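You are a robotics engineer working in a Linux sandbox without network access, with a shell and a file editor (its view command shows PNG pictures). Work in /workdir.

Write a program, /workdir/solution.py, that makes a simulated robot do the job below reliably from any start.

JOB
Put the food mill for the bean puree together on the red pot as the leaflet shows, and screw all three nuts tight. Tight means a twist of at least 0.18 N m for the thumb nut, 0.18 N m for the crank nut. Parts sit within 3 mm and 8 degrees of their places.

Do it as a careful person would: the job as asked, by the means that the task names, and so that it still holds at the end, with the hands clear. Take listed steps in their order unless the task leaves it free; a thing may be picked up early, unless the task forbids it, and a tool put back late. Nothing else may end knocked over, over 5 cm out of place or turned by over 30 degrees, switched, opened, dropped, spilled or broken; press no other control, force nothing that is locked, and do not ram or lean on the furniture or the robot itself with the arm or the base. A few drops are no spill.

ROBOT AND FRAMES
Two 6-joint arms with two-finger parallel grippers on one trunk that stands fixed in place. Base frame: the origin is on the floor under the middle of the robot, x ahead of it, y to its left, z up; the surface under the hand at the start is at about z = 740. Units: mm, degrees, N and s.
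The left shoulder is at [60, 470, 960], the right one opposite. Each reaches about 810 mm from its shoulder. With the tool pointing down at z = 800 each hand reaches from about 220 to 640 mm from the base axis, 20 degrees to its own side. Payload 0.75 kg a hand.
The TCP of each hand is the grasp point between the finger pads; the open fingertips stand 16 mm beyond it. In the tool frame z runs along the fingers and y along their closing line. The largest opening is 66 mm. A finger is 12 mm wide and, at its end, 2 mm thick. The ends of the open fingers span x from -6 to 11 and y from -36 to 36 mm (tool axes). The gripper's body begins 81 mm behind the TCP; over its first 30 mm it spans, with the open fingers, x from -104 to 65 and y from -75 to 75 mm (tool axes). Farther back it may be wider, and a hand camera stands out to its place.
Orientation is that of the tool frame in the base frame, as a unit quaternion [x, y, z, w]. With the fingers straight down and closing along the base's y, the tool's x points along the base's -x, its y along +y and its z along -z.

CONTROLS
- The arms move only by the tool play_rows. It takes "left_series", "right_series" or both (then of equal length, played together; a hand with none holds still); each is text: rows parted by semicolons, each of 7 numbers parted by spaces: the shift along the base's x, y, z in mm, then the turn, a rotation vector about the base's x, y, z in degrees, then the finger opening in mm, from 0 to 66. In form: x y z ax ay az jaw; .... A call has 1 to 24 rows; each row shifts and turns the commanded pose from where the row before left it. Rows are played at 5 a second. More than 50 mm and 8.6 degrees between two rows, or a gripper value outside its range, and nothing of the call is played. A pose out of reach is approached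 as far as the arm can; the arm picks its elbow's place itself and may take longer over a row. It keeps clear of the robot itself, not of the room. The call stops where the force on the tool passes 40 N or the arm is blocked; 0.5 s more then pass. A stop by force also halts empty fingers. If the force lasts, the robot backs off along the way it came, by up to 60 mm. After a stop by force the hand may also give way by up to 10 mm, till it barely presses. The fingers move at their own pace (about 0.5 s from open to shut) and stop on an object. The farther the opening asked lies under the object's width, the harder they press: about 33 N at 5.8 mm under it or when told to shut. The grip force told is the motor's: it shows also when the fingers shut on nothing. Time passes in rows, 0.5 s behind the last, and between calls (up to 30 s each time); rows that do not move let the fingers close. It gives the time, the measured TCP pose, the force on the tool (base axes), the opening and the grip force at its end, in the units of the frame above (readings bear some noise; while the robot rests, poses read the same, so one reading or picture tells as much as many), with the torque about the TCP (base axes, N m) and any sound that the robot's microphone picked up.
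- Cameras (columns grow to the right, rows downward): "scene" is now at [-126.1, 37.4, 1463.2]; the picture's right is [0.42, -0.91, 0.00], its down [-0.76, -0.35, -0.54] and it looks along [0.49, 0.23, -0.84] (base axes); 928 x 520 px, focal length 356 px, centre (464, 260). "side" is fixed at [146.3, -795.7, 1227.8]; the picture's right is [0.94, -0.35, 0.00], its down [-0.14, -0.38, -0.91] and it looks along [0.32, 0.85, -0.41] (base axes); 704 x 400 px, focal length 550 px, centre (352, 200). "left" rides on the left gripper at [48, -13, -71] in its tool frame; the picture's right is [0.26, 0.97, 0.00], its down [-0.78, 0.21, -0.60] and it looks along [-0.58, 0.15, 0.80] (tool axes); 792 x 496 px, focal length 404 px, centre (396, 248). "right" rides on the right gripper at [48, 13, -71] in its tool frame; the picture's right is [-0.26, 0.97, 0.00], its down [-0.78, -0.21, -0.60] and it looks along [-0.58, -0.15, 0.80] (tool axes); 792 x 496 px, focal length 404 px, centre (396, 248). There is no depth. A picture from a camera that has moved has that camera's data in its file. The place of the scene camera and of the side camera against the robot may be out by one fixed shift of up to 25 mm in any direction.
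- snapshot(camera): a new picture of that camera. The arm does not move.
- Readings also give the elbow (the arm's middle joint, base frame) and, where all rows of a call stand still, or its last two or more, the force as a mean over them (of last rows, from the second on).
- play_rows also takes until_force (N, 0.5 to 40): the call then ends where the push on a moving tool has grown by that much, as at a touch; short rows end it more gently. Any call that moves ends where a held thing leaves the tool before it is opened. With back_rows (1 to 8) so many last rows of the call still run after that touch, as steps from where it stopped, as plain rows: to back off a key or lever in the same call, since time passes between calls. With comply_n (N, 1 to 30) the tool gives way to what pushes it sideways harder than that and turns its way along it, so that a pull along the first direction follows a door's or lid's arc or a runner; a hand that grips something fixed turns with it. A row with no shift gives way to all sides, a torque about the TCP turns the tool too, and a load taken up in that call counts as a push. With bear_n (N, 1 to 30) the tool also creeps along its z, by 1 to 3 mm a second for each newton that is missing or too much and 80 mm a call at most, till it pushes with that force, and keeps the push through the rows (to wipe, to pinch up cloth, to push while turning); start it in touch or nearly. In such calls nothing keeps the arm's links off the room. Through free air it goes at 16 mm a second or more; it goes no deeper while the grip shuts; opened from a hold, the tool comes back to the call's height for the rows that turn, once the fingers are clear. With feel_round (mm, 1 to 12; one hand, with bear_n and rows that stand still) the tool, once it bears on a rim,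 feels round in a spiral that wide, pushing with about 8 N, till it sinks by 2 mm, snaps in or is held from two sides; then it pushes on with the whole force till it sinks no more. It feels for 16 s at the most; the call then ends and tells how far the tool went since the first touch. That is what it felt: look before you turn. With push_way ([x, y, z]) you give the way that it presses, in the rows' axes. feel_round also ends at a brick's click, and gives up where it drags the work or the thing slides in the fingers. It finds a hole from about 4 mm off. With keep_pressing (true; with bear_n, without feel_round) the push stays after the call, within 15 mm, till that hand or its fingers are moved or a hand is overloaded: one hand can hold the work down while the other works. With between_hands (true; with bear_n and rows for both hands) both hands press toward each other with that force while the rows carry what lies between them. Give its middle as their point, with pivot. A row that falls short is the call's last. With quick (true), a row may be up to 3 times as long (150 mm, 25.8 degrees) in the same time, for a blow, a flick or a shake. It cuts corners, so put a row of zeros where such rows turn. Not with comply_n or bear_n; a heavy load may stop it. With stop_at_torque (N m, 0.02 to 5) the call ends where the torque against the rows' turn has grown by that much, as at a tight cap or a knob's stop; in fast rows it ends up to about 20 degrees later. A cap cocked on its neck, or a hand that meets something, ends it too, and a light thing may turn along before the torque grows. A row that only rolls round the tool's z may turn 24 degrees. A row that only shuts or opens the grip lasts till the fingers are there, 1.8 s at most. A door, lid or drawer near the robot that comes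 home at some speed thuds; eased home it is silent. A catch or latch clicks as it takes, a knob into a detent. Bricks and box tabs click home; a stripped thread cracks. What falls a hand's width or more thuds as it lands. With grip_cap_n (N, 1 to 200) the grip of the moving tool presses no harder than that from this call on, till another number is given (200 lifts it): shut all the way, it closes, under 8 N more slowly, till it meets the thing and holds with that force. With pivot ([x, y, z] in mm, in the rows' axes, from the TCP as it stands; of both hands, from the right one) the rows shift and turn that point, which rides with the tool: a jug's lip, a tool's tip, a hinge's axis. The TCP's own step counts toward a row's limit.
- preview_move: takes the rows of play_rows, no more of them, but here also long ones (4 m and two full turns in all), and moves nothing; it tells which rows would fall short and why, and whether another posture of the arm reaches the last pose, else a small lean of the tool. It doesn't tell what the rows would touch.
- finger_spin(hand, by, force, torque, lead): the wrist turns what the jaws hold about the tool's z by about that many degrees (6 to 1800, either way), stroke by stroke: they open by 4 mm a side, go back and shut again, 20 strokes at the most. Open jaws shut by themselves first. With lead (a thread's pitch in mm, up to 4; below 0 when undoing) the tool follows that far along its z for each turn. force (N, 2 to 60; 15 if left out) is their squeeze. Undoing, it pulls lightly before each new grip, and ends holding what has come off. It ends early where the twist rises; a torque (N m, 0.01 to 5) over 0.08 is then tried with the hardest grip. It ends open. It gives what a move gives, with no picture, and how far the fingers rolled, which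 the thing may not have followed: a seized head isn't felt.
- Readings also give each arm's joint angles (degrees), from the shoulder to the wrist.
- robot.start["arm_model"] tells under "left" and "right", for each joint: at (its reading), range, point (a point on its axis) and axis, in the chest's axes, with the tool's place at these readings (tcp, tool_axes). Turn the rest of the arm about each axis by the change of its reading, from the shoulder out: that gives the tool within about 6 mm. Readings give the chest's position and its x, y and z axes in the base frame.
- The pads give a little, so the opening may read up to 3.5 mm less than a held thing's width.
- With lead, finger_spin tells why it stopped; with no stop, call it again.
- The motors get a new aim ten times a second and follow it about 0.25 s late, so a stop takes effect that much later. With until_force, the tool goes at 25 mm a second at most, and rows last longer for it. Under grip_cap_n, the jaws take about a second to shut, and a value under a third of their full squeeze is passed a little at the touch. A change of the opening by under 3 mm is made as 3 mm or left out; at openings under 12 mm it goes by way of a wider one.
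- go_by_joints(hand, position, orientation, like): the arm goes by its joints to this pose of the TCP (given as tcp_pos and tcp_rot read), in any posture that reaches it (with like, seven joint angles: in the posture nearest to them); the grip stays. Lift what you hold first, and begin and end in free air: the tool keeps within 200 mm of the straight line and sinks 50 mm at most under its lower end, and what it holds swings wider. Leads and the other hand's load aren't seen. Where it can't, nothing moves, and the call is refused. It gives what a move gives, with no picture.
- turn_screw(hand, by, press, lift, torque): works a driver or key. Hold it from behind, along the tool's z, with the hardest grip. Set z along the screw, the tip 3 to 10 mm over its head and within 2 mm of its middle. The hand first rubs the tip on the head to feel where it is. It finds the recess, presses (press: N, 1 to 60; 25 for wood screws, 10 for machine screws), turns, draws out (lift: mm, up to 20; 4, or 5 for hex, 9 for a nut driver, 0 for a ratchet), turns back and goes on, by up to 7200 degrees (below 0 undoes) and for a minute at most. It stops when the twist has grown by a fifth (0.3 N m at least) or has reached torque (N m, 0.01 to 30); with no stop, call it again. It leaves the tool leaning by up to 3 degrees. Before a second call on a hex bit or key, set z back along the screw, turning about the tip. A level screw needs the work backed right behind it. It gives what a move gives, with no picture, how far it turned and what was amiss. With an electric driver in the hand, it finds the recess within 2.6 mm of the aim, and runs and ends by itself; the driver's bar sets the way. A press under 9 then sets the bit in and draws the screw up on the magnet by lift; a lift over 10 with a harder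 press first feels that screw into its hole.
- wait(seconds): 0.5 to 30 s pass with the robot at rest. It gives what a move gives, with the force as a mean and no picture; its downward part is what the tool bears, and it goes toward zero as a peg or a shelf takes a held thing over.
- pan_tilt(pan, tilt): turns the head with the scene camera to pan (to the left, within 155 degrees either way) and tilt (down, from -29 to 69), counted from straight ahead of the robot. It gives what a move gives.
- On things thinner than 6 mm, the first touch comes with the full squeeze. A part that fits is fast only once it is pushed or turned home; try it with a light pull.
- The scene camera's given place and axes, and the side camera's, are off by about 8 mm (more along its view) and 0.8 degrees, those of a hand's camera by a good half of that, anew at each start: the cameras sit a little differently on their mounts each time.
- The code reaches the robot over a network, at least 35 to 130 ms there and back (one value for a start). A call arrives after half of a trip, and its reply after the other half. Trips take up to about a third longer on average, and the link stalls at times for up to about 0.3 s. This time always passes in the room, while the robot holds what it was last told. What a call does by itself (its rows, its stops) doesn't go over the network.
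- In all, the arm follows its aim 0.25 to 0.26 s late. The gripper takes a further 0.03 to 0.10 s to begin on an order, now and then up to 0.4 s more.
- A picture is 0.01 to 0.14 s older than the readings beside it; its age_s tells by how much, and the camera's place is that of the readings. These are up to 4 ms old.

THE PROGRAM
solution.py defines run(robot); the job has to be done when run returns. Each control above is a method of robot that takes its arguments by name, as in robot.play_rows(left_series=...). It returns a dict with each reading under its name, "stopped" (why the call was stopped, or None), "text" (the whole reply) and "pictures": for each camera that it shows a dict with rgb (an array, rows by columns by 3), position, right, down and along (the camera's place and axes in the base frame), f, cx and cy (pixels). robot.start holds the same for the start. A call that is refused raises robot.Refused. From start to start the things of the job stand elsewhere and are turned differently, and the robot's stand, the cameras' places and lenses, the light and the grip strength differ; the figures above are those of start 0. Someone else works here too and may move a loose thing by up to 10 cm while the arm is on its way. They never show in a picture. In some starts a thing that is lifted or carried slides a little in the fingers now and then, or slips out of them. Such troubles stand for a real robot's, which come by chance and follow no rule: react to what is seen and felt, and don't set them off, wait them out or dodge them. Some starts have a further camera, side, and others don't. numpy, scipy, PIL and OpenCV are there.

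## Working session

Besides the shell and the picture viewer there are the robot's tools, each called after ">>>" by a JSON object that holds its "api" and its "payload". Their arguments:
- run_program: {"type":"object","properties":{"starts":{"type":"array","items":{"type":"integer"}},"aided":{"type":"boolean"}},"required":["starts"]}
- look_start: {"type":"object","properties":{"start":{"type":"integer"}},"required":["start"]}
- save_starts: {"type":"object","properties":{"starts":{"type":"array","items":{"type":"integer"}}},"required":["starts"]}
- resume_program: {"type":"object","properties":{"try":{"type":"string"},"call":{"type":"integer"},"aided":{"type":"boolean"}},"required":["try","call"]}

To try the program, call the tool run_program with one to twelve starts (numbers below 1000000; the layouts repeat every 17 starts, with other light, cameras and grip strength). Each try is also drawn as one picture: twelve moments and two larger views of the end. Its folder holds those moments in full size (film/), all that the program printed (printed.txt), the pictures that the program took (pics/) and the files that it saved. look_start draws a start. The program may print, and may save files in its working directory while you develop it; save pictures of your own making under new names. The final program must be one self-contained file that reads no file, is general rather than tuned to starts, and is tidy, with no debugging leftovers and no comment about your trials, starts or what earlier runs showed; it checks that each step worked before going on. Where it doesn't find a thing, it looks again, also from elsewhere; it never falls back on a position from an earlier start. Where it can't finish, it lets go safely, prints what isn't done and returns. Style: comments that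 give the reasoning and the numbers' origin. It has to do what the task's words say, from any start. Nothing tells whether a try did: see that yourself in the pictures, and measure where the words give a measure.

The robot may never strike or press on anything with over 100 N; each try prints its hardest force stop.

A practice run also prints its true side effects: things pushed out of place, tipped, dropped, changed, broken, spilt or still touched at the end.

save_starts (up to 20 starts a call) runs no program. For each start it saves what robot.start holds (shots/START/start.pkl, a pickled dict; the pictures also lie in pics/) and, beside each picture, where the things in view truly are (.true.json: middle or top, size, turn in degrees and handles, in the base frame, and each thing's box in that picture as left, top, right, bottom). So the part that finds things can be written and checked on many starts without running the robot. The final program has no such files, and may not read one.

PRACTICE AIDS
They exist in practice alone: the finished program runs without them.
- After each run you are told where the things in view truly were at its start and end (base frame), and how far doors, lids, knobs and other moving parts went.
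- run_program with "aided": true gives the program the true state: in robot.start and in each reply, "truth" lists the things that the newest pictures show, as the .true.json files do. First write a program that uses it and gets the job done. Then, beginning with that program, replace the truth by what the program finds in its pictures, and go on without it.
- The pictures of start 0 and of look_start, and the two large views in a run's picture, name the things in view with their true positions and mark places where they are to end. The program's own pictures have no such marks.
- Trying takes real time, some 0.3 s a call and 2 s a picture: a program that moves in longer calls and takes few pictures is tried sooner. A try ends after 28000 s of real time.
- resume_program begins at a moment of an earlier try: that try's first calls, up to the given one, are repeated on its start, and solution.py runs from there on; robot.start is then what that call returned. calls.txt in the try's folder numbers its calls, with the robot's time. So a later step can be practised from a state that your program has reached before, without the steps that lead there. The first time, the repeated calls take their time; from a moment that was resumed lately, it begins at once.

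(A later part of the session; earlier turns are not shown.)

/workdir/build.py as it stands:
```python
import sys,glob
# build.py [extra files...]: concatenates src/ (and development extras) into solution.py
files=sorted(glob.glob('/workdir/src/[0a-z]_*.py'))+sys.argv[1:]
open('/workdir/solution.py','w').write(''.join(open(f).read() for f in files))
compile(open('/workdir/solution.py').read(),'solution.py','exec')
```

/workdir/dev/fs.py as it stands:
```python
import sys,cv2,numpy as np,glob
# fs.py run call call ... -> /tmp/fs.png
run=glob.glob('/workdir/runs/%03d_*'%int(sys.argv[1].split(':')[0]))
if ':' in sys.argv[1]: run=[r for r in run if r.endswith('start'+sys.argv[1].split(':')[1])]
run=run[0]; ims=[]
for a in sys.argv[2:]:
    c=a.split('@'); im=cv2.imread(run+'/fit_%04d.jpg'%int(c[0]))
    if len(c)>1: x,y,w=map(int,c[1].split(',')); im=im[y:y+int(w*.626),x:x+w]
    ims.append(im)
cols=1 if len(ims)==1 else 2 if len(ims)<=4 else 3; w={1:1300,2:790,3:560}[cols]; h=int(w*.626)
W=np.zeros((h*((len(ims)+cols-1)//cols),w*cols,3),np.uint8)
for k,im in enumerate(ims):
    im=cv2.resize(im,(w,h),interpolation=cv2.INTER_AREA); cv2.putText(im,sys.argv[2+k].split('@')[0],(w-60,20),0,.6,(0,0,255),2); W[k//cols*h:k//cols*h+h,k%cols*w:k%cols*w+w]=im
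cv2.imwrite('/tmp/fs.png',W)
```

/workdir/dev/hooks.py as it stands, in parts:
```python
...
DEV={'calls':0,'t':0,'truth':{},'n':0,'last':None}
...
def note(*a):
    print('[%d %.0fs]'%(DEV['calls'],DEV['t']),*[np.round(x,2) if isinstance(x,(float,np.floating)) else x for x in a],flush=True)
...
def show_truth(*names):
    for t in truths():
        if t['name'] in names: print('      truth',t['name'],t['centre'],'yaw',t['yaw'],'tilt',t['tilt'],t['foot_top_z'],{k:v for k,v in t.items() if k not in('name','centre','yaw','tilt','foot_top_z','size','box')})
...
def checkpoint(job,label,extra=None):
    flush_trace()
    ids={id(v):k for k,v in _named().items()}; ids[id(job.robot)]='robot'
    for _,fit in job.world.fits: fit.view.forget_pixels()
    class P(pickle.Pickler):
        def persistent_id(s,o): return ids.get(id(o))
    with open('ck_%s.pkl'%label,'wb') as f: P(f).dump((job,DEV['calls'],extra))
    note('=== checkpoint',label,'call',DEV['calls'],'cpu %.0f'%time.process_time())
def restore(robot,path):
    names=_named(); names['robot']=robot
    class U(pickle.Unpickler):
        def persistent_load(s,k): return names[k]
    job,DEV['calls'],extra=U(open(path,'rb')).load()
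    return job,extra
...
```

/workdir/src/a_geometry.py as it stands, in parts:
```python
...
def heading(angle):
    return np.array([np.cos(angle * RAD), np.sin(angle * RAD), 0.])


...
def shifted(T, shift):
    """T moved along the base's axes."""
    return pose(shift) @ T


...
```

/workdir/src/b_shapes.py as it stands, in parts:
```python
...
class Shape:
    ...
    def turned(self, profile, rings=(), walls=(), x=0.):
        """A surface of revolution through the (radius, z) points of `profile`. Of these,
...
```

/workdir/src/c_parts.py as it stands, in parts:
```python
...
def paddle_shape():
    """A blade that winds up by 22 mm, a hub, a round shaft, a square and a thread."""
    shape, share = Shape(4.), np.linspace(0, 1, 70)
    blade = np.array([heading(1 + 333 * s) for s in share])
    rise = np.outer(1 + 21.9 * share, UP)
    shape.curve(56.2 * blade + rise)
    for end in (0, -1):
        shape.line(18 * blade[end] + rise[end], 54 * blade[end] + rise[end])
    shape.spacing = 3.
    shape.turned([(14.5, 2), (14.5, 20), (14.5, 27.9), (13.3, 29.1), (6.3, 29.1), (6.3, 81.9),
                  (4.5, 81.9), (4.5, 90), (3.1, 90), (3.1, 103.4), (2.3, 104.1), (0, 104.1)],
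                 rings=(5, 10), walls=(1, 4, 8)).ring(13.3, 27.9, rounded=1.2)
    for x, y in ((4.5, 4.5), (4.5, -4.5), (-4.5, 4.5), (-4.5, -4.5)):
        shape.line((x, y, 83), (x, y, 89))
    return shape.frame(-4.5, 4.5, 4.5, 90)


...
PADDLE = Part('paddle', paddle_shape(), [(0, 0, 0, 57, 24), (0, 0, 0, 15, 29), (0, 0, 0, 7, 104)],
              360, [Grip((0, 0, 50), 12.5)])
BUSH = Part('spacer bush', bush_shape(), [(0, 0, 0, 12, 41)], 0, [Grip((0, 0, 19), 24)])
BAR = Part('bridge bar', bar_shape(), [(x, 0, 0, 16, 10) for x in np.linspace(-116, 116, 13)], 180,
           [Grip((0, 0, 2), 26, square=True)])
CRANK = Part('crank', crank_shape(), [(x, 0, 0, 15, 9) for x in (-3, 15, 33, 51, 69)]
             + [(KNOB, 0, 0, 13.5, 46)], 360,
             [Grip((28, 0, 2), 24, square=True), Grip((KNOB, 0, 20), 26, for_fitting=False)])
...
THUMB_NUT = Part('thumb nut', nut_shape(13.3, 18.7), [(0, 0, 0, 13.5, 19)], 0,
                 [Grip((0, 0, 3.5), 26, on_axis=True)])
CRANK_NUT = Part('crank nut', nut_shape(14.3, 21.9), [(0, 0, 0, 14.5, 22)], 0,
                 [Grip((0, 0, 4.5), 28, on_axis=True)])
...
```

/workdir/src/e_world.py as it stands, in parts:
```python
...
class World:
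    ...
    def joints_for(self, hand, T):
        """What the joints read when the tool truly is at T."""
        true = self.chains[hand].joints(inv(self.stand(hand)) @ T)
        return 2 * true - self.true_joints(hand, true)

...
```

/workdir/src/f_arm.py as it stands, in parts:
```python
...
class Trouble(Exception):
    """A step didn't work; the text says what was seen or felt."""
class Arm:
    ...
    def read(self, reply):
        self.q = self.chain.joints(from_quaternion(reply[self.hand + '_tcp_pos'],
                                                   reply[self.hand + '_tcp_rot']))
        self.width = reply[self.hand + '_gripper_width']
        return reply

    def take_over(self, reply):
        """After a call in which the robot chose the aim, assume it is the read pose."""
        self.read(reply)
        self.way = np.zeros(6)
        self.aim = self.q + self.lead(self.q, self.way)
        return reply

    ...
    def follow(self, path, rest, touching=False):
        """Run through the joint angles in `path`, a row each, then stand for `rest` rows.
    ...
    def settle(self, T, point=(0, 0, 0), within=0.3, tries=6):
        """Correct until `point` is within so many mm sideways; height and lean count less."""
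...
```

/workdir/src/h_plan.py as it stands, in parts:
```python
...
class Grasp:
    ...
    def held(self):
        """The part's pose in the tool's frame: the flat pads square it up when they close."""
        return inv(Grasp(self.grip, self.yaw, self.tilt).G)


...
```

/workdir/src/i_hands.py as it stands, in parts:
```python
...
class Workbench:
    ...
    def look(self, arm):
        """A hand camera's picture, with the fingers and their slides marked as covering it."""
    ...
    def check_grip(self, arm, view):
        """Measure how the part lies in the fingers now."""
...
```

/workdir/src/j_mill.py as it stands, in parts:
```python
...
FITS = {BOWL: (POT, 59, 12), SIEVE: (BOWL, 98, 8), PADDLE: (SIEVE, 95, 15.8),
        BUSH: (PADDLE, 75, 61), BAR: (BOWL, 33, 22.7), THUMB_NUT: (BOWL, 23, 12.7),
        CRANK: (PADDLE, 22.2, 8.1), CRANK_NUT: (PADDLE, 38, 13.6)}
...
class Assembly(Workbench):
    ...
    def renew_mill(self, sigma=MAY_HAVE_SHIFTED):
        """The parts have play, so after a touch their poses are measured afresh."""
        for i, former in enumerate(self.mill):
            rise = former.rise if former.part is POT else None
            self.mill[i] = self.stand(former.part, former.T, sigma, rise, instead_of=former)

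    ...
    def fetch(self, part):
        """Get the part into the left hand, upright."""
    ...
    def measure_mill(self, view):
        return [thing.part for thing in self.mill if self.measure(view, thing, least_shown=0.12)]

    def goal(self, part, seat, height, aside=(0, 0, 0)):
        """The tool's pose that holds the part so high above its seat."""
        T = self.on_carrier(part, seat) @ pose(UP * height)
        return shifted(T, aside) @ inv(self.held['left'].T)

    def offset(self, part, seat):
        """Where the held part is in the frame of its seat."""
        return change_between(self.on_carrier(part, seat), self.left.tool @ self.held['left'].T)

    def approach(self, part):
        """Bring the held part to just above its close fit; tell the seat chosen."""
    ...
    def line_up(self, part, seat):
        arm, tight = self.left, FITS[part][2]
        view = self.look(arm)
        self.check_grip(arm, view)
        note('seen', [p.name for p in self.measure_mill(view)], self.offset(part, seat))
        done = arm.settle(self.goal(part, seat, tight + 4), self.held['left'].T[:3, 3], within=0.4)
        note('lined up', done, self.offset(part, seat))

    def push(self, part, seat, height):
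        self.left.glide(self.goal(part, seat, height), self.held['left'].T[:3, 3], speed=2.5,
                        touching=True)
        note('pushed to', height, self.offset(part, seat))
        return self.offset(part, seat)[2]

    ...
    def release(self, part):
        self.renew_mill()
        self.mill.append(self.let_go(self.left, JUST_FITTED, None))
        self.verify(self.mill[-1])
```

```bash
cd /workdir; head -n 12 runs/012_start9/printed.txt; cat runs/012_start9/fits.txt; python dev/fs.py 12 73 78 87 126 128 131
```

```text
[39 79s] plan sieve disc right 210 35 0 [284. 164.]
[48 98s] gripped sieve disc 10.7 [ 1.16 -0.    0.53]
[50 100s]   in hand [-0.43 -0.1   0.3  -0.2   0.15  0.3 ]
[53 108s]   in hand [-0.01  0.08 -0.05  0.06 -0.03 -0.09]
[55 113s] set down -1.67
[61 131s] plan sieve disc left 45 0 0 False
[69 144s] gripped sieve disc 10.7 [ 0.36  0.   -0.  ]
[71 147s]   in hand [-0.02 -0.06  0.02 -0.31  0.3   0.  ]
      truth mill bowl [457.0, 259.0, 817.0] yaw 99.0 tilt 0 [767.0, 867.0] {}
      truth sieve disc [284.0, 173.0, 897.0] yaw -122.0 tilt 0 [887.0, 907.0] {}
[71 147s] === checkpoint sieve_held call 71 cpu 3
[73 151s]   in hand [ 0.09  0.05 -0.05  0.11  0.04 -0.  ]
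39 right sieve disc  OK sup 0.90 shown 0.80 [ 6.05 -2.78  1.65 -1.54  0.46 -0.67]
39 right spacer bush  OK sup 0.80 shown 1.00 [-7.52 -2.74 -0.2   0.    0.05 -0.34]
39 right crank  -- sup 0.90 shown 0.47 [-4.19 -0.3   0.41 -0.16 -0.06 -1.17]
42 right sieve disc  OK sup 0.91 shown 0.64 [-1.18 -1.35 -0.03 -0.16  0.17  0.11]
46 right sieve disc  OK sup 0.88 shown 0.65 [ 0.1  -0.01 -0.28  0.05 -0.19 -0.26]
50 right sieve disc held OK sup 0.88 shown 0.53 [0.41 0.25 0.02 0.23 0.3  0.13]
53 right sieve disc held OK sup 0.87 shown 0.54 [-0.03  0.03 -0.05 -0.08 -0.08 -0.04]
61 left sieve disc  OK sup 0.93 shown 1.00 [-0.75 -2.86 -0.17 -0.01  0.03 -0.08]
61 left crank  OK sup 0.91 shown 1.00 [-0.91 -2.25  0.28  0.    0.1   0.23]
61 left thumb nut  OK sup 0.92 shown 1.00 [ 2.83  0.31 -0.01  0.    0.    0.  ]
61 left thumb nut  OK sup 0.89 shown 1.00 [ 1.31  2.08 -0.15 -0.01 -0.02 -0.01]
61 left crank nut  OK sup 0.85 shown 1.00 [-0.38  3.14 -0.07  0.    0.01  0.01]
61 left pot  -- sup 0.85 shown 0.16 [-0.11  0.4  -0.1   0.15  0.06 -0.19]
61 left mill bowl  -- sup 0.78 shown 0.15 [ 0.92  0.13 -0.34  0.01 -0.17  0.03]
64 left sieve disc  OK sup 0.89 shown 0.71 [-0.02 -0.32 -0.37 -0.01 -0.02  0.03]
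67 left sieve disc  OK sup 0.92 shown 0.60 [-0.09 -0.16 -0.13  0.02  0.01 -0.  ]
71 left sieve disc held OK sup 0.88 shown 0.36 [ 0.11  0.02  0.01 -0.01 -0.43  0.  ]
73 left sieve disc held OK sup 0.86 shown 0.36 [ 0.08  0.07 -0.06  0.1   0.05 -0.  ]
73 left pot  -- sup 0.00 shown 0.00 [0. 0. 0. 0. 0. 0.]
73 left mill bowl  OK sup 0.79 shown 0.12 [ 0.42 -0.41 -0.09 -0.09  0.06 -0.  ]
75 left pot  -- sup 0.00 shown 0.00 [0. 0. 0. 0. 0. 0.]
75 left mill bowl  OK sup 0.76 shown 0.27 [-0.02 -0.1   0.    0.03 -0.01  0.07]
78 left sieve disc held OK sup 0.95 shown 0.36 [-0.   -0.01 -0.07  0.    0.15 -0.  ]
78 left pot  -- sup 0.00 shown 0.00 [0. 0. 0. 0. 0. 0.]
78 left mill bowl  -- sup 0.00 shown 0.00 [0. 0. 0. 0. 0. 0.]
87 left pot  -- sup 0.00 shown 0.00 [0. 0. 0. 0. 0. 0.]
87 left mill bowl  OK sup 0.75 shown 0.53 [ 0.39 -0.6  -0.16 -0.14  0.07  0.04]
87 left sieve disc  OK sup 0.88 shown 1.00 [-1.37  0.11 -0.39  0.18 -0.18  0.04]
91 right paddle  OK sup 0.74 shown 1.00 [ 1.64  2.42  0.29 -0.09 -0.12 -4.11]
91 right crank nut  OK sup 0.82 shown 1.00 [-0.16  1.82  0.34  0.03  0.04 -0.14]
94 right paddle  OK sup 0.75 shown 0.71 [ 1.49  0.8  -0.07  0.05 -0.12  0.22]
97 right paddle  OK sup 0.65 shown 0.82 [ 0.35  0.1  -0.03 -0.02 -0.07  1.37]
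103 right paddle held OK sup 0.63 shown 0.68 [ 0.72 -0.39  0.43 -0.31 -0.51  1.16]
106 right paddle held OK sup 0.63 shown 0.68 [-0.08  0.02 -0.04  0.17 -0.04  0.31]
114 left paddle  OK sup 0.88 shown 1.00 [-0.68 -0.46 -0.1  -0.05 -0.01 -0.05]
114 left thumb nut  OK sup 0.87 shown 1.00 [-0.27 -0.01  0.13 -0.    0.    0.01]
114 left thumb nut  OK sup 0.86 shown 1.00 [0.4  0.15 0.16 0.02 0.01 0.01]
114 left mill bowl  OK sup 0.80 shown 0.77 [ 0.67 -0.22  0.49  0.02 -0.08  0.06]
114 left sieve disc  -- sup 0.85 shown 0.47 [-0.43  0.02  0.26 -0.24  0.17  0.04]
117 left paddle  OK sup 0.82 shown 0.88 [ 0.41  0.24 -0.22 -0.01 -0.02 -0.03]
120 left paddle  OK sup 0.75 shown 0.83 [-0.01 -0.12  0.03 -0.01 -0.03  0.02]
124 left paddle held OK sup 0.72 shown 0.52 [-0.9   0.   -0.16  0.16  0.5   0.13]
126 left paddle held OK sup 0.68 shown 0.52 [ 0.08 -0.12 -0.03 -0.06 -0.04 -1.05]
126 left pot  -- sup 0.25 shown 0.19 [ 0.31  0.42 -0.38  0.15  0.09  0.25]
126 left mill bowl  -- sup 0.32 shown 0.45 [-0.26  0.53  0.06  0.05  0.04 -0.08]
126 left sieve disc  -- sup 0.10 shown 0.49 [ 0.16 -0.33  0.19 -0.02  0.08 -0.01]
128 left pot  -- sup 0.90 shown 0.08 [ 0.29  0.57 -0.88 -0.05  0.05  0.21]
128 left mill bowl  OK sup 0.62 shown 0.23 [-0.31  1.07  0.04  0.16  0.07 -0.1 ]
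128 left sieve disc  -- sup 0.12 shown 0.60 [-0.24 -0.34  0.02 -0.02  0.03  0.  ]
131 left paddle held OK sup 0.72 shown 0.53 [ 0.02  0.05  0.18  0.16 -0.56  0.31]
131 left pot  -- sup 0.00 shown 0.00 [0. 0. 0. 0. 0. 0.]
131 left mill bowl  OK sup 0.62 shown 0.23 [-0.14 -0.02  0.15 -0.03  0.04 -0.04]
131 left sieve disc  -- sup 0.01 shown 0.36 [-0.03 -0.05  0.06 -0.03  0.03 -0.  ]
```

View /tmp/fs.png

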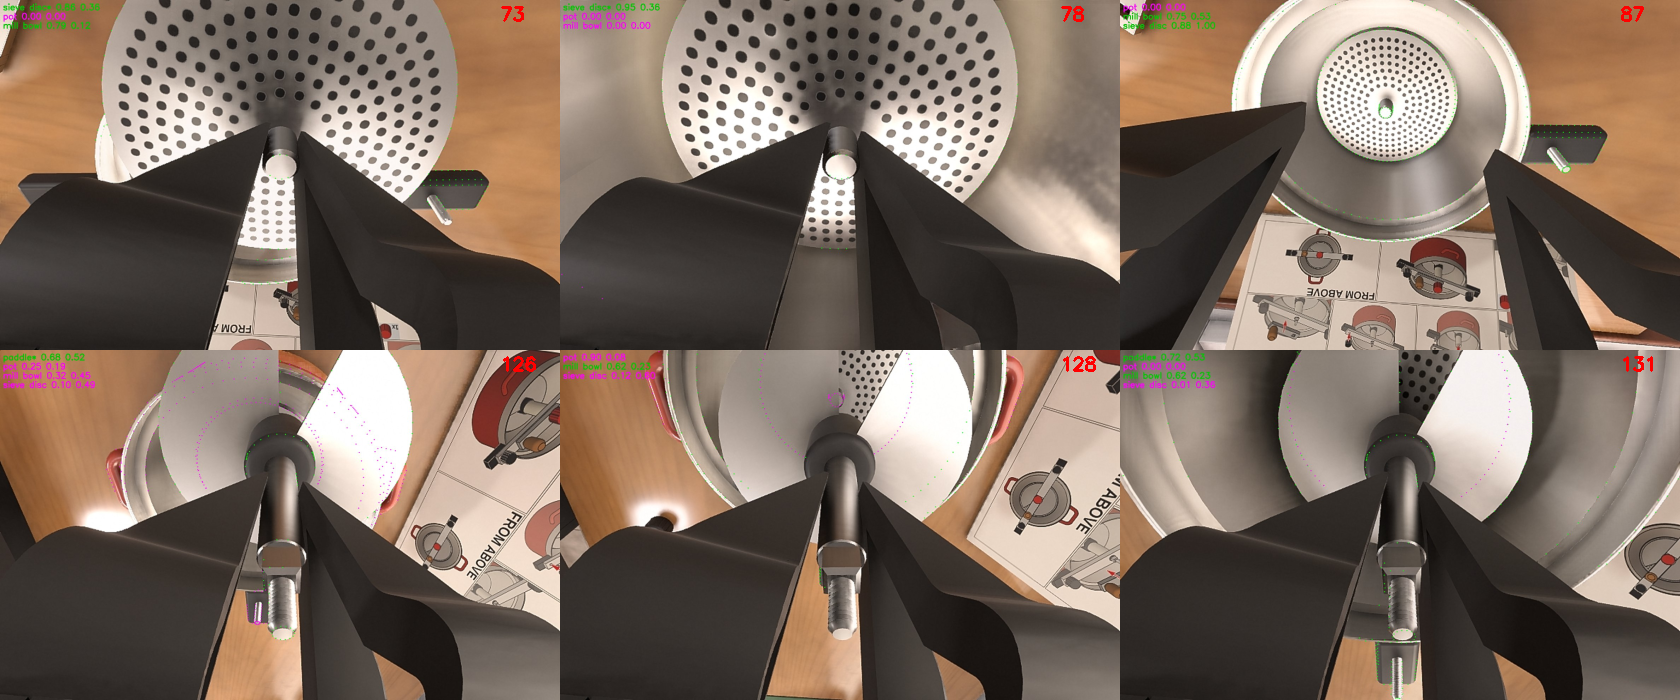

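```bash
cd /workdir; python - <<'E'
import re
s=open('src/c_parts.py').read()
s=s.replace("""    shape.spacing = 3.
    shape.turned([(14.5, 2),""","""    shape.spacing = 3.
    shape.turned([(0, 0), (58, 0)]).turned([(14.5, 2),""")
s=s.replace("""                  (4.5, 81.9), (4.5, 90), (3.1, 90), (3.1, 103.4), (2.3, 104.1), (0, 104.1)],""","""                  (4.5, 81.9), (4.5, 90), (3.1, 90), (3.1, 103.4), (2.3, 104.1), (0, 104.1)],""")
open('src/c_parts.py','w').write(s)
E
cat > dev/t1.py <<'E'

def insert(job,part):
    seat=job.approach(part); tight=FITS[part][2]
    for k in range(4):
        job.line_up(part,seat); show_truth(*NAMES_IN)
        job.push(part,seat,tight+1)
        h=job.push(part,seat,tight-7); show_truth(*NAMES_IN)
        if h<tight-3:
            h=job.push(part,seat,-3); show_truth(*NAMES_IN)
            if h<2: return seat
        checkpoint(job,part.name[-3:]+'_stuck%d'%k,seat)
        job.push(part,seat,tight+5); job.renew_mill()
    raise Trouble('stuck')
def main(robot):
    global NAMES_IN
    job,_=restore(robot,'/workdir/runs/012_start9/ck_paddle_pushed.pkl')
    NAMES_IN=('sieve disc','mill paddle')
    job.release(PADDLE); show_truth(*NAMES_IN); checkpoint(job,'paddle')
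    part=BUSH; NAMES_IN=('spacer bush','mill paddle')
    job.fetch(part); show_truth(*NAMES_IN); checkpoint(job,'bush_held')
    insert(job,part); job.release(part); show_truth(*NAMES_IN)
    checkpoint(job,'bush')
    part=BAR; NAMES_IN=('bridge bar','mill paddle','mill bowl')
    job.fetch(part); show_truth(*NAMES_IN); checkpoint(job,'bar_held')
    insert(job,part); job.release(part); show_truth(*NAMES_IN)
    checkpoint(job,'bar')
E
python build.py dev/hooks.py dev/t1.py; tail -n 2 runs/012_start9/calls.txt
```

```text
133 273.0 s play_rows
134 273.1 s snapshot
```

>>> {"api": "resume_program", "payload": {"try": "runs/012_start9", "call": 134, "aided": true}}

```text
start 9: the program ran to its end; ended at 498 s after 118 calls; force stops 0; side effects: none; picture: runs/013_start9/film.png
truly, at the start (base frame, mm): enamel pot middle [457.0, 260.0, 782.0], turned -81.0 degrees; mill bowl middle [479.0, 578.0, 790.0], turned -96.0 degrees; sieve disc middle [463.0, -131.0, 749.0], turned -153.0 degrees; mill paddle middle [263.0, -229.0, 792.0], turned -138.0 degrees; spacer bush middle [597.0, -37.0, 761.0], turned 63.0 degrees; bridge bar middle [271.0, 548.0, 745.0], turned 100.0 degrees; crank middle [395.0, 58.0, 763.0], turned 146.0 degrees; thumb nut middle [278.0, 72.0, 749.0], turned -92.0 degrees; thumb nut middle [289.0, 8.0, 749.0], turned 93.0 degrees; crank nut middle [279.0, -60.0, 751.0], turned -77.0 degrees; leaflet middle [732.0, 331.0, 873.0], turned -87.0 degrees
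truly, at the end (base frame, mm): enamel pot middle [457.0, 260.0, 782.0], turned -81.0 degrees; mill bowl middle [457.0, 258.0, 817.0], turned 99.0 degrees; sieve disc middle [457.0, 257.0, 779.0], turned -50.0 degrees; mill paddle middle [457.0, 258.0, 825.0], turned 100.0 degrees; spacer bush middle [458.0, 258.0, 824.0], turned 130.0 degrees; bridge bar middle [456.0, 259.0, 850.0], turned 99.0 degrees; crank middle [395.0, 58.0, 763.0], turned 146.0 degrees; thumb nut middle [278.0, 72.0, 749.0], turned -92.0 degrees; thumb nut middle [289.0, 8.0, 749.0], turned 93.0 degrees; crank nut middle [279.0, -60.0, 751.0], turned -77.0 degrees; pan rack middle [330.0, -704.0, 796.0], turned -90.0 degrees; rice pan middle [312.0, -514.0, 761.0], turned -90.0 degrees; leaflet middle [732.0, 331.0, 873.0], turned -87.0 degrees; bean pan middle [510.0, -498.0, 761.0], turned -90.0 degrees; small inner pot middle [560.0, -704.0, 810.0], turned -90.0 degrees
09]
      truth mill bowl [457.0, 258.0, 817.0] yaw 99.0 tilt 0 [767.0, 867.0] {}
      truth mill paddle [458.0, 257.0, 825.0] yaw 100.0 tilt 0 [773.0, 878.0] {}
      truth bridge bar [456.0, 260.0, 867.0] yaw 99.0 tilt 0 [862.0, 872.0] {}
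[237 471s] pushed to -3 [-2.21 -2.08  9.66 -0.92  0.34  0.09]
      truth mill bowl [457.0, 258.0, 817.0] yaw 99.0 tilt 0 [767.0, 867.0] {}
      truth mill paddle [459.0, 256.0, 826.0] yaw 100.0 tilt 2 [771.0, 880.0] {}
      truth bridge bar [458.0, 258.0, 861.0] yaw 99.0 tilt 2 [851.0, 870.0] {}
[237 471s] === checkpoint bar_stuck1 call 237 cpu 11
[238 474s] pushed to 27.7 [-0.06  0.63 27.36 -0.07 -0.44 -0.48]
[239 474s]   in hand [-0.41 -0.09  0.29 -0.12  1.75  0.  ]
[239 474s] seen ['mill bowl', 'sieve disc', 'paddle'] [-0.22  0.3  27.6   0.18  1.34 -0.47]
[245 485s] lined up False [ 0.22  0.54 26.63  0.28 -0.54 -0.22]
      truth mill bowl [457.0, 258.0, 817.0] yaw 99.0 tilt 0 [767.0, 867.0] {}
      truth mill paddle [458.0, 257.0, 825.0] yaw 100.0 tilt 0 [773.0, 877.0] {}
      truth bridge bar [456.0, 260.0, 877.0] yaw 99.0 tilt 1 [871.0, 884.0] {}
[246 486s] pushed to 23.7 [-0.82  1.1  23.51  0.22 -0.13 -0.06]
[247 489s] pushed to 15.7 [-0.97  1.35 16.63  0.15 -0.05 -0.23]
      truth mill bowl [457.0, 258.0, 817.0] yaw 99.0 tilt 0 [767.0, 867.0] {}
      truth mill paddle [458.0, 257.0, 825.0] yaw 100.0 tilt 0 [773.0, 877.0] {}
      truth bridge bar [455.0, 259.0, 867.0] yaw 98.0 tilt 2 [857.0, 878.0] {}
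[248 492s] pushed to -3 [-0.74 -0.12 -0.78 -0.04 -0.2   0.35]
      truth mill bowl [457.0, 258.0, 817.0] yaw 99.0 tilt 0 [767.0, 867.0] {}
      truth mill paddle [457.0, 258.0, 826.0] yaw 100.0 tilt 1 [772.0, 879.0] {}
      truth bridge bar [456.0, 259.0, 850.0] yaw 99.0 tilt 0 [845.0, 855.0] {}
[252 498s] seen ['pot', 'mill bowl', 'sieve disc', 'paddle', 'bridge bar']
[252 498s]    mill bowl [  1.7   -0.13   0.16  -0.06   0.04 179.91]
[252 498s]    sieve disc [ 5.99  2.71  0.29 -0.03  0.02 29.72]
[252 498s]    paddle [  2.95   0.33   0.36  -0.63  -0.14 179.07]
[252 498s]    spacer bush [   3.54    0.36    0.89    0.03   -0.16 -150.98]
[252 498s]    bridge bar [  1.4   -0.61  -0.36  -0.59  -0.17 179.45]
      truth mill bowl [457.0, 258.0, 817.0] yaw 99.0 tilt 0 [767.0, 867.0] {}
      truth mill paddle [457.0, 258.0, 825.0] yaw 100.0 tilt 1 [772.0, 879.0] {}
      truth bridge bar [456.0, 259.0, 850.0] yaw 99.0 tilt 0 [845.0, 855.0] {}
[252 498s] === checkpoint bar call 252 cpu 13
[252 498s] end cpu 13
```

```bash
cd /workdir; cat runs/013_start9/printed.txt
```

```text
[138 280s] seen ['mill bowl', 'sieve disc', 'paddle']
[138 280s]    mill bowl [  1.83   0.25   0.34  -0.2   -0.11 179.61]
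[138 280s]    sieve disc [ 2.61  0.3   0.53  0.05 -0.08 29.88]
[138 280s]    paddle [  3.22   0.03   0.01   0.15  -0.29 179.63]
      truth sieve disc [457.0, 257.0, 779.0] yaw -50.0 tilt 0 [770.0, 789.0] {}
      truth mill paddle [457.0, 257.0, 825.0] yaw 100.0 tilt 0 [773.0, 877.0] {}
[138 280s] === checkpoint paddle call 138 cpu 1
[142 292s] plan spacer bush right 330 35 0 [354. -18.]
[153 310s] gripped spacer bush 22.2 [2.47 0.   1.39]
[155 314s]   in hand [-1.38 -0.03  0.54 -0.01  0.04  0.02]
[158 320s]   in hand [-0.15 -0.01  0.12 -0.   -0.06  0.  ]
[160 325s] set down -0.03
[167 343s] plan spacer bush left 195 0 0 False
[175 357s] gripped spacer bush 22.9 [-0.63 -0.   -0.3 ]
[177 360s]   in hand [ 1.64 -0.18  2.32 -0.48  0.04 -0.01]
      truth mill paddle [457.0, 257.0, 825.0] yaw 100.0 tilt 0 [773.0, 877.0] {}
      truth spacer bush [353.0, -14.0, 919.0] yaw 106.0 tilt 1 [899.0, 940.0] {}
[177 360s] === checkpoint bush_held call 177 cpu 4
[179 365s]   in hand [-0.14  0.06  0.14 -0.23  0.42 -0.02]
[179 365s] seen ['mill bowl', 'paddle']
[184 371s]   in hand [0.01 0.   0.02 0.06 0.1  0.  ]
[184 371s] seen ['mill bowl', 'paddle'] [-2.16 -0.53 68.06 -0.11  0.59  0.08]
[190 382s] lined up False [-1.14 -0.19 65.47 -0.46  0.49  0.08]
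      truth mill paddle [457.0, 257.0, 825.0] yaw 100.0 tilt 0 [773.0, 877.0] {}
      truth spacer bush [457.0, 256.0, 888.0] yaw 130.0 tilt 1 [868.0, 909.0] {}
[191 383s] pushed to 62 [ 1.84  0.24 61.36 -0.11 -0.65  0.08]
[192 386s] pushed to 54 [ 0.02  0.83 52.88 -0.12 -0.24  0.7 ]
      truth mill paddle [457.0, 257.0, 825.0] yaw 100.0 tilt 0 [773.0, 877.0] {}
      truth spacer bush [456.0, 256.0, 876.0] yaw 130.0 tilt 1 [855.0, 897.0] {}
[194 392s] pushed to -3 [-1.1  -0.73  0.64 -0.63 -0.3  -0.27]
      truth mill paddle [457.0, 257.0, 825.0] yaw 100.0 tilt 0 [773.0, 878.0] {}
      truth spacer bush [457.0, 257.0, 824.0] yaw 130.0 tilt 1 [803.0, 845.0] {}
[198 399s] seen ['mill bowl', 'paddle', 'spacer bush']
[198 399s]    mill bowl [  1.91   0.64   0.32   0.11  -0.26 179.84]
[198 399s]    sieve disc [ 2.67  0.27  0.56  0.    0.   29.88]
[198 399s]    paddle [  3.2    0.56   0.68   0.29  -0.16 178.95]
[198 399s]    spacer bush [   3.36    0.99    1.05   -0.01   -0.34 -150.82]
      truth mill paddle [457.0, 257.0, 825.0] yaw 100.0 tilt 0 [773.0, 877.0] {}
      truth spacer bush [458.0, 257.0, 824.0] yaw 130.0 tilt 0 [803.0, 844.0] {}
[198 399s] === checkpoint bush call 198 cpu 6
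[200 404s] plan bridge bar left 180 0 -8 False
[209 419s] gripped bridge bar 25.5 [ 0.34 -0.    0.52]
[211 422s]   in hand [-1.25  0.19 -2.47 -0.14 -0.54  0.26]
      truth mill bowl [457.0, 259.0, 817.0] yaw 99.0 tilt 0 [767.0, 867.0] {}
      truth mill paddle [457.0, 257.0, 825.0] yaw 100.0 tilt 0 [773.0, 877.0] {}
      truth bridge bar [269.0, 549.0, 901.0] yaw 100.0 tilt 3 [895.0, 907.0] {}
[211 422s] === checkpoint bar_held call 211 cpu 7
[213 428s]   in hand [ 0.35 -0.06 -0.53  0.08  0.12 -0.05]
[213 428s] seen ['mill bowl', 'sieve disc', 'paddle']
[217 433s]   in hand [-0.14 -0.02 -0.23  0.1   0.09 -0.12]
[217 433s] seen ['mill bowl', 'paddle'] [-1.19 -1.05 28.83 -0.31  0.08  0.26]
[223 444s] lined up False [ 0.66  0.94 26.82  0.29 -0.61 -0.15]
      truth mill bowl [457.0, 259.0, 817.0] yaw 99.0 tilt 0 [767.0, 867.0] {}
      truth mill paddle [457.0, 257.0, 825.0] yaw 100.0 tilt 0 [773.0, 877.0] {}
      truth bridge bar [456.0, 259.0, 875.0] yaw 99.0 tilt 4 [869.0, 882.0] {}
[224 446s] pushed to 23.7 [ 1.15  0.28 22.2  -0.35 -0.41  0.1 ]
[225 448s] pushed to 15.7 [ 1.24  0.52 14.96 -0.11 -0.5   0.1 ]
      truth mill bowl [457.0, 259.0, 817.0] yaw 99.0 tilt 0 [767.0, 867.0] {}
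      truth mill paddle [457.0, 257.0, 825.0] yaw 100.0 tilt 0 [773.0, 877.0] {}
      truth bridge bar [456.0, 260.0, 864.0] yaw 99.0 tilt 5 [857.0, 870.0] {}
[226 450s] pushed to -3 [-1.1  -1.78  9.98 -1.04  0.21  0.03]
      truth mill bowl [457.0, 259.0, 817.0] yaw 99.0 tilt 0 [767.0, 867.0] {}
      truth mill paddle [458.0, 256.0, 825.0] yaw 100.0 tilt 2 [771.0, 880.0] {}
      truth bridge bar [458.0, 258.0, 861.0] yaw 99.0 tilt 2 [852.0, 869.0] {}
[226 450s] === checkpoint bar_stuck0 call 226 cpu 10
[227 454s] pushed to 27.7 [ 0.78 -0.02 27.48 -0.35 -0.4  -0.06]
[228 454s]   in hand [ 0.71 -0.3   0.13 -0.16  1.36  0.14]
[228 454s] seen ['mill bowl', 'sieve disc', 'paddle'] [-0.74  0.02 27.37 -0.31  0.87  0.09]
[234 464s] lined up False [-1.32 -1.7  28.32 -0.3  -0.19 -0.23]
      truth mill bowl [457.0, 258.0, 817.0] yaw 99.0 tilt 0 [767.0, 867.0] {}
      truth mill paddle [458.0, 257.0, 825.0] yaw 100.0 tilt 0 [773.0, 877.0] {}
      truth bridge bar [458.0, 259.0, 879.0] yaw 98.0 tilt 0 [873.0, 884.0] {}
[235 466s] pushed to 23.7 [ 0.59  0.85 22.27 -0.15 -0.36 -0.23]
[236 468s] pushed to 15.7 [-0.28  0.38 16.69 -0.23 -0.28  0.09]
      truth mill bowl [457.0, 258.0, 817.0] yaw 99.0 tilt 0 [767.0, 867.0] {}
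      truth mill paddle [458.0, 257.0, 825.0] yaw 100.0 tilt 0 [773.0, 878.0] {}
      truth bridge bar [456.0, 260.0, 867.0] yaw 99.0 tilt 0 [862.0, 872.0] {}
[237 471s] pushed to -3 [-2.21 -2.08  9.66 -0.92  0.34  0.09]
      truth mill bowl [457.0, 258.0, 817.0] yaw 99.0 tilt 0 [767.0, 867.0] {}
      truth mill paddle [459.0, 256.0, 826.0] yaw 100.0 tilt 2 [771.0, 880.0] {}
      truth bridge bar [458.0, 258.0, 861.0] yaw 99.0 tilt 2 [851.0, 870.0] {}
[237 471s] === checkpoint bar_stuck1 call 237 cpu 11
[238 474s] pushed to 27.7 [-0.06  0.63 27.36 -0.07 -0.44 -0.48]
[239 474s]   in hand [-0.41 -0.09  0.29 -0.12  1.75  0.  ]
[239 474s] seen ['mill bowl', 'sieve disc', 'paddle'] [-0.22  0.3  27.6   0.18  1.34 -0.47]
[245 485s] lined up False [ 0.22  0.54 26.63  0.28 -0.54 -0.22]
      truth mill bowl [457.0, 258.0, 817.0] yaw 99.0 tilt 0 [767.0, 867.0] {}
      truth mill paddle [458.0, 257.0, 825.0] yaw 100.0 tilt 0 [773.0, 877.0] {}
      truth bridge bar [456.0, 260.0, 877.0] yaw 99.0 tilt 1 [871.0, 884.0] {}
[246 486s] pushed to 23.7 [-0.82  1.1  23.51  0.22 -0.13 -0.06]
[247 489s] pushed to 15.7 [-0.97  1.35 16.63  0.15 -0.05 -0.23]
      truth mill bowl [457.0, 258.0, 817.0] yaw 99.0 tilt 0 [767.0, 867.0] {}
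      truth mill paddle [458.0, 257.0, 825.0] yaw 100.0 tilt 0 [773.0, 877.0] {}
      truth bridge bar [455.0, 259.0, 867.0] yaw 98.0 tilt 2 [857.0, 878.0] {}
[248 492s] pushed to -3 [-0.74 -0.12 -0.78 -0.04 -0.2   0.35]
      truth mill bowl [457.0, 258.0, 817.0] yaw 99.0 tilt 0 [767.0, 867.0] {}
      truth mill paddle [457.0, 258.0, 826.0] yaw 100.0 tilt 1 [772.0, 879.0] {}
      truth bridge bar [456.0, 259.0, 850.0] yaw 99.0 tilt 0 [845.0, 855.0] {}
[252 498s] seen ['pot', 'mill bowl', 'sieve disc', 'paddle', 'bridge bar']
[252 498s]    mill bowl [  1.7   -0.13   0.16  -0.06   0.04 179.91]
[252 498s]    sieve disc [ 5.99  2.71  0.29 -0.03  0.02 29.72]
[252 498s]    paddle [  2.95   0.33   0.36  -0.63  -0.14 179.07]
[252 498s]    spacer bush [   3.54    0.36    0.89    0.03   -0.16 -150.98]
[252 498s]    bridge bar [  1.4   -0.61  -0.36  -0.59  -0.17 179.45]
      truth mill bowl [457.0, 258.0, 817.0] yaw 99.0 tilt 0 [767.0, 867.0] {}
      truth mill paddle [457.0, 258.0, 825.0] yaw 100.0 tilt 1 [772.0, 879.0] {}
      truth bridge bar [456.0, 259.0, 850.0] yaw 99.0 tilt 0 [845.0, 855.0] {}
[252 498s] === checkpoint bar call 252 cpu 13
[252 498s] end cpu 13
```

```bash
cd /workdir; cat > dev/t1.py <<'E'

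def wiggle(job,part,seat,height,radius,turns=2):
    arm=job.left; T=job.goal(part,seat,height); n=6*turns
    pts=[radius*min(1,(i+1)/4)*heading(60*i) for i in range(n)]+[np.zeros(3)]
    arm.follow([job.world.joints_for('left',shifted(T,p)) for p in pts],2,touching=True)
    note('wiggled',radius,job.offset(part,seat)); return job.offset(part,seat)[2]
def line_up(job,part,seat):
    arm,tight=job.left,FITS[part][2]
    view=job.look(arm); job.check_grip(arm,view)
    note('seen',[p.name for p in job.measure_mill(view)],job.offset(part,seat))
    arm.band_scale[:]=1
    done=arm.settle(job.goal(part,seat,tight+4),job.held['left'].T[:3,3],within=0.7,tries=3)
    note('lined up',done,job.offset(part,seat))
def screw(job,part):
    arm=job.left
    seat=job.approach(part); tight=FITS[part][2]
    line_up(job,part,seat); show_truth(*NAMES_IN)
    job.push(part,seat,tight-5); wiggle(job,part,seat,tight-5,1.2,1)
    job.measure_mill(job.look(arm)); show_truth(*NAMES_IN)
    checkpoint(job,'%s_on%d'%(part.name[:5],len(job.mill)),seat)
    for k in range(5):
        o=arm.take_over(job.robot.finger_spin(hand='left',by=1800 if k else 360,force=15,torque=0.26,lead=1.))
        note('spin',o['stopped'],job.offset(part,seat),[l for l in o['text'].split('\n') if not l.startswith(('right','left_j','left_e','chest','head'))], [k for k in o if k not in DEV['keys']])
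        job.measure_mill(job.look(arm)); show_truth(*NAMES_IN)
        if o['stopped'] or job.offset(part,seat)[2]<-2: break
        if k and 'twist' in o['text'] and 'no stop' not in o['text'] and job.offset(part,seat)[2]<2.5: break
    arm.jaw=arm.width
    job.release(part); show_truth(*NAMES_IN)
def main(robot):
    global NAMES_IN
    job,_=restore(robot,'/workdir/runs/013_start9/ck_bar.pkl')
    DEV['keys']=set(robot.start)
    part=THUMB_NUT; NAMES_IN=('thumb nut','mill bowl')
    for k in range(2):
        job.fetch(part); screw(job,part); checkpoint(job,'nut%d'%k)
    part=CRANK; NAMES_IN=('crank','mill paddle')
    job.fetch(part); show_truth(*NAMES_IN); checkpoint(job,'crank_held')
    seat=job.approach(part); tight=FITS[part][2]
    for k in range(4):
        line_up(job,part,seat); show_truth(*NAMES_IN)
        h=job.push(part,seat,2)
        for r in (1,2):
            if h>tight-3: h=wiggle(job,part,seat,2,r)
        show_truth(*NAMES_IN)
        if h<tight-3:
            job.push(part,seat,-3); break
        job.look(job.left); job.push(part,seat,tight+5); job.renew_mill()
    job.release(part); show_truth(*NAMES_IN); checkpoint(job,'crank')
    part=CRANK_NUT; NAMES_IN=('crank','mill paddle','crank nut')
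    job.fetch(part); screw(job,part); checkpoint(job,'cranknut')
E
python build.py dev/hooks.py dev/t1.py
```

```text
(no output)
```

>>> {"api": "resume_program", "payload": {"try": "runs/013_start9", "call": 252, "aided": true}}

```text
start 9: the program ran to its end; ended at 1056 s after 121 calls; force stops 0; side effects: none; picture: runs/014_start9/film.png
truly, at the start (base frame, mm): enamel pot middle [457.0, 260.0, 782.0], turned -81.0 degrees; mill bowl middle [479.0, 578.0, 790.0], turned -96.0 degrees; sieve disc middle [463.0, -131.0, 749.0], turned -153.0 degrees; mill paddle middle [263.0, -229.0, 792.0], turned -138.0 degrees; spacer bush middle [597.0, -37.0, 761.0], turned 63.0 degrees; bridge bar middle [271.0, 548.0, 745.0], turned 100.0 degrees; crank middle [395.0, 58.0, 763.0], turned 146.0 degrees; thumb nut middle [278.0, 72.0, 749.0], turned -92.0 degrees; thumb nut middle [289.0, 8.0, 749.0], turned 93.0 degrees; crank nut middle [279.0, -60.0, 751.0], turned -77.0 degrees; leaflet middle [732.0, 331.0, 873.0], turned -87.0 degrees
truly, at the end (base frame, mm): enamel pot middle [457.0, 260.0, 782.0], turned -81.0 degrees; mill bowl middle [456.0, 259.0, 817.0], turned 5.0 degrees; sieve disc middle [456.0, 259.0, 779.0], turned -141.0 degrees; mill paddle middle [456.0, 258.0, 825.0], turned 2.0 degrees; spacer bush middle [457.0, 259.0, 824.0], turned 34.0 degrees; bridge bar middle [455.0, 259.0, 850.0], turned 4.0 degrees; crank middle [489.0, 261.0, 879.0], turned 4.0 degrees; thumb nut middle [569.0, 268.0, 870.0], turned 138.0 degrees; thumb nut middle [344.0, 251.0, 870.0], turned -174.0 degrees; crank nut middle [456.0, 259.0, 882.0], turned -132.0 degrees; pan rack middle [330.0, -704.0, 796.0], turned -90.0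 degrees; rice pan middle [312.0, -514.0, 761.0], turned -90.0 degrees; leaflet middle [732.0, 331.0, 873.0], turned -87.0 degrees; bean pan middle [510.0, -498.0, 761.0], turned -90.0 degrees; small inner pot middle [560.0, -704.0, 810.0], turned -90.0 degrees
, 882.0] yaw 27.0 tilt 1 [871.0, 894.0] {}
[366 949s] spin None [-0.48  0.46  2.45 -0.9  -0.6  55.37] ['t: 949.0', 'left_tcp_pos: [457.5, 257.5, 886.1]', 'left_tcp_rot: [0.981, -0.194, 0.01, -0.007]', 'left_wrist_force: [-0.3, 0.3, 1.3]', 'left_mean force: [-1.25, 0.17, 1.17]', 'left_ft_torque: [-0.02, -0.09, 0.06]', 'left_gripper_width: 65.9', 'left_grip_force: 0.0', 'fingers rolled: 281.0', 'strokes: 4'] ['left_mean force', 'right_mean force', 'fingers rolled', 'strokes']
      truth mill paddle [456.0, 262.0, 826.0] yaw -139.0 tilt 1 [771.0, 880.0] {}
      truth crank [426.0, 239.0, 874.0] yaw -138.0 tilt 15 [839.0, 908.0] {}
      truth crank nut [455.0, 261.0, 882.0] yaw 109.0 tilt 1 [871.0, 893.0] {}
[368 1049s] spin the twist at the wrist rose to the torque asked for [ -0.09   0.42 -27.45   0.01  -1.54  76.59] ['t: 1048.9', 'left_tcp_pos: [458.0, 256.8, 856.0]', 'left_tcp_rot: [1.0, -0.01, 0.006, -0.015]', 'left_wrist_force: [0.7, -0.4, 2.0]', 'left_mean force: [0.72, -0.08, 1.92]', 'left_ft_torque: [0.02, 0.03, 0.07]', 'left_gripper_width: 65.9', 'left_grip_force: 0.0', 'fingers rolled: 178.0', 'strokes: 5', 'stopped: the twist at the wrist rose to the torque asked for'] ['left_mean force', 'right_mean force', 'fingers rolled', 'strokes']
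      truth mill paddle [456.0, 258.0, 825.0] yaw 2.0 tilt 0 [773.0, 877.0] {}
      truth crank [489.0, 261.0, 879.0] yaw 4.0 tilt 1 [855.0, 902.0] {}
      truth crank nut [456.0, 259.0, 882.0] yaw -132.0 tilt 0 [871.0, 893.0] {}
[373 1056s] seen ['mill bowl', 'sieve disc']
[373 1056s]    mill bowl [   0.62   -0.04    0.25    0.04    0.73 -177.83]
[373 1056s]    sieve disc [ 0.81  2.16  1.1   0.16 -0.04 29.73]
[373 1056s]    paddle [   0.08    2.92    0.77    0.      0.   -178.17]
[373 1056s]    spacer bush [  -0.71    1.79    1.06    0.      0.   -150.97]
[373 1056s]    bridge bar [  0.79   2.53   0.41   0.     0.   176.44]
[373 1056s]    thumb nut [-117.77    8.06   -6.61    0.      0.   -155.87]
[373 1056s]    thumb nut [120.6   -5.94  -8.78   0.     0.   153.92]
[373 1056s]    crank [   0.19    2.92    1.69    0.      0.   -179.65]
[373 1056s]    crank nut [   0.19    2.64  -26.68    0.      0.   -176.56]
      truth mill paddle [456.0, 258.0, 825.0] yaw 2.0 tilt 0 [773.0, 877.0] {}
      truth crank [489.0, 261.0, 879.0] yaw 4.0 tilt 1 [855.0, 902.0] {}
      truth crank nut [456.0, 259.0, 882.0] yaw -132.0 tilt 0 [871.0, 893.0] {}
[373 1056s] === checkpoint cranknut call 373 cpu 58
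[373 1056s] end cpu 58
```

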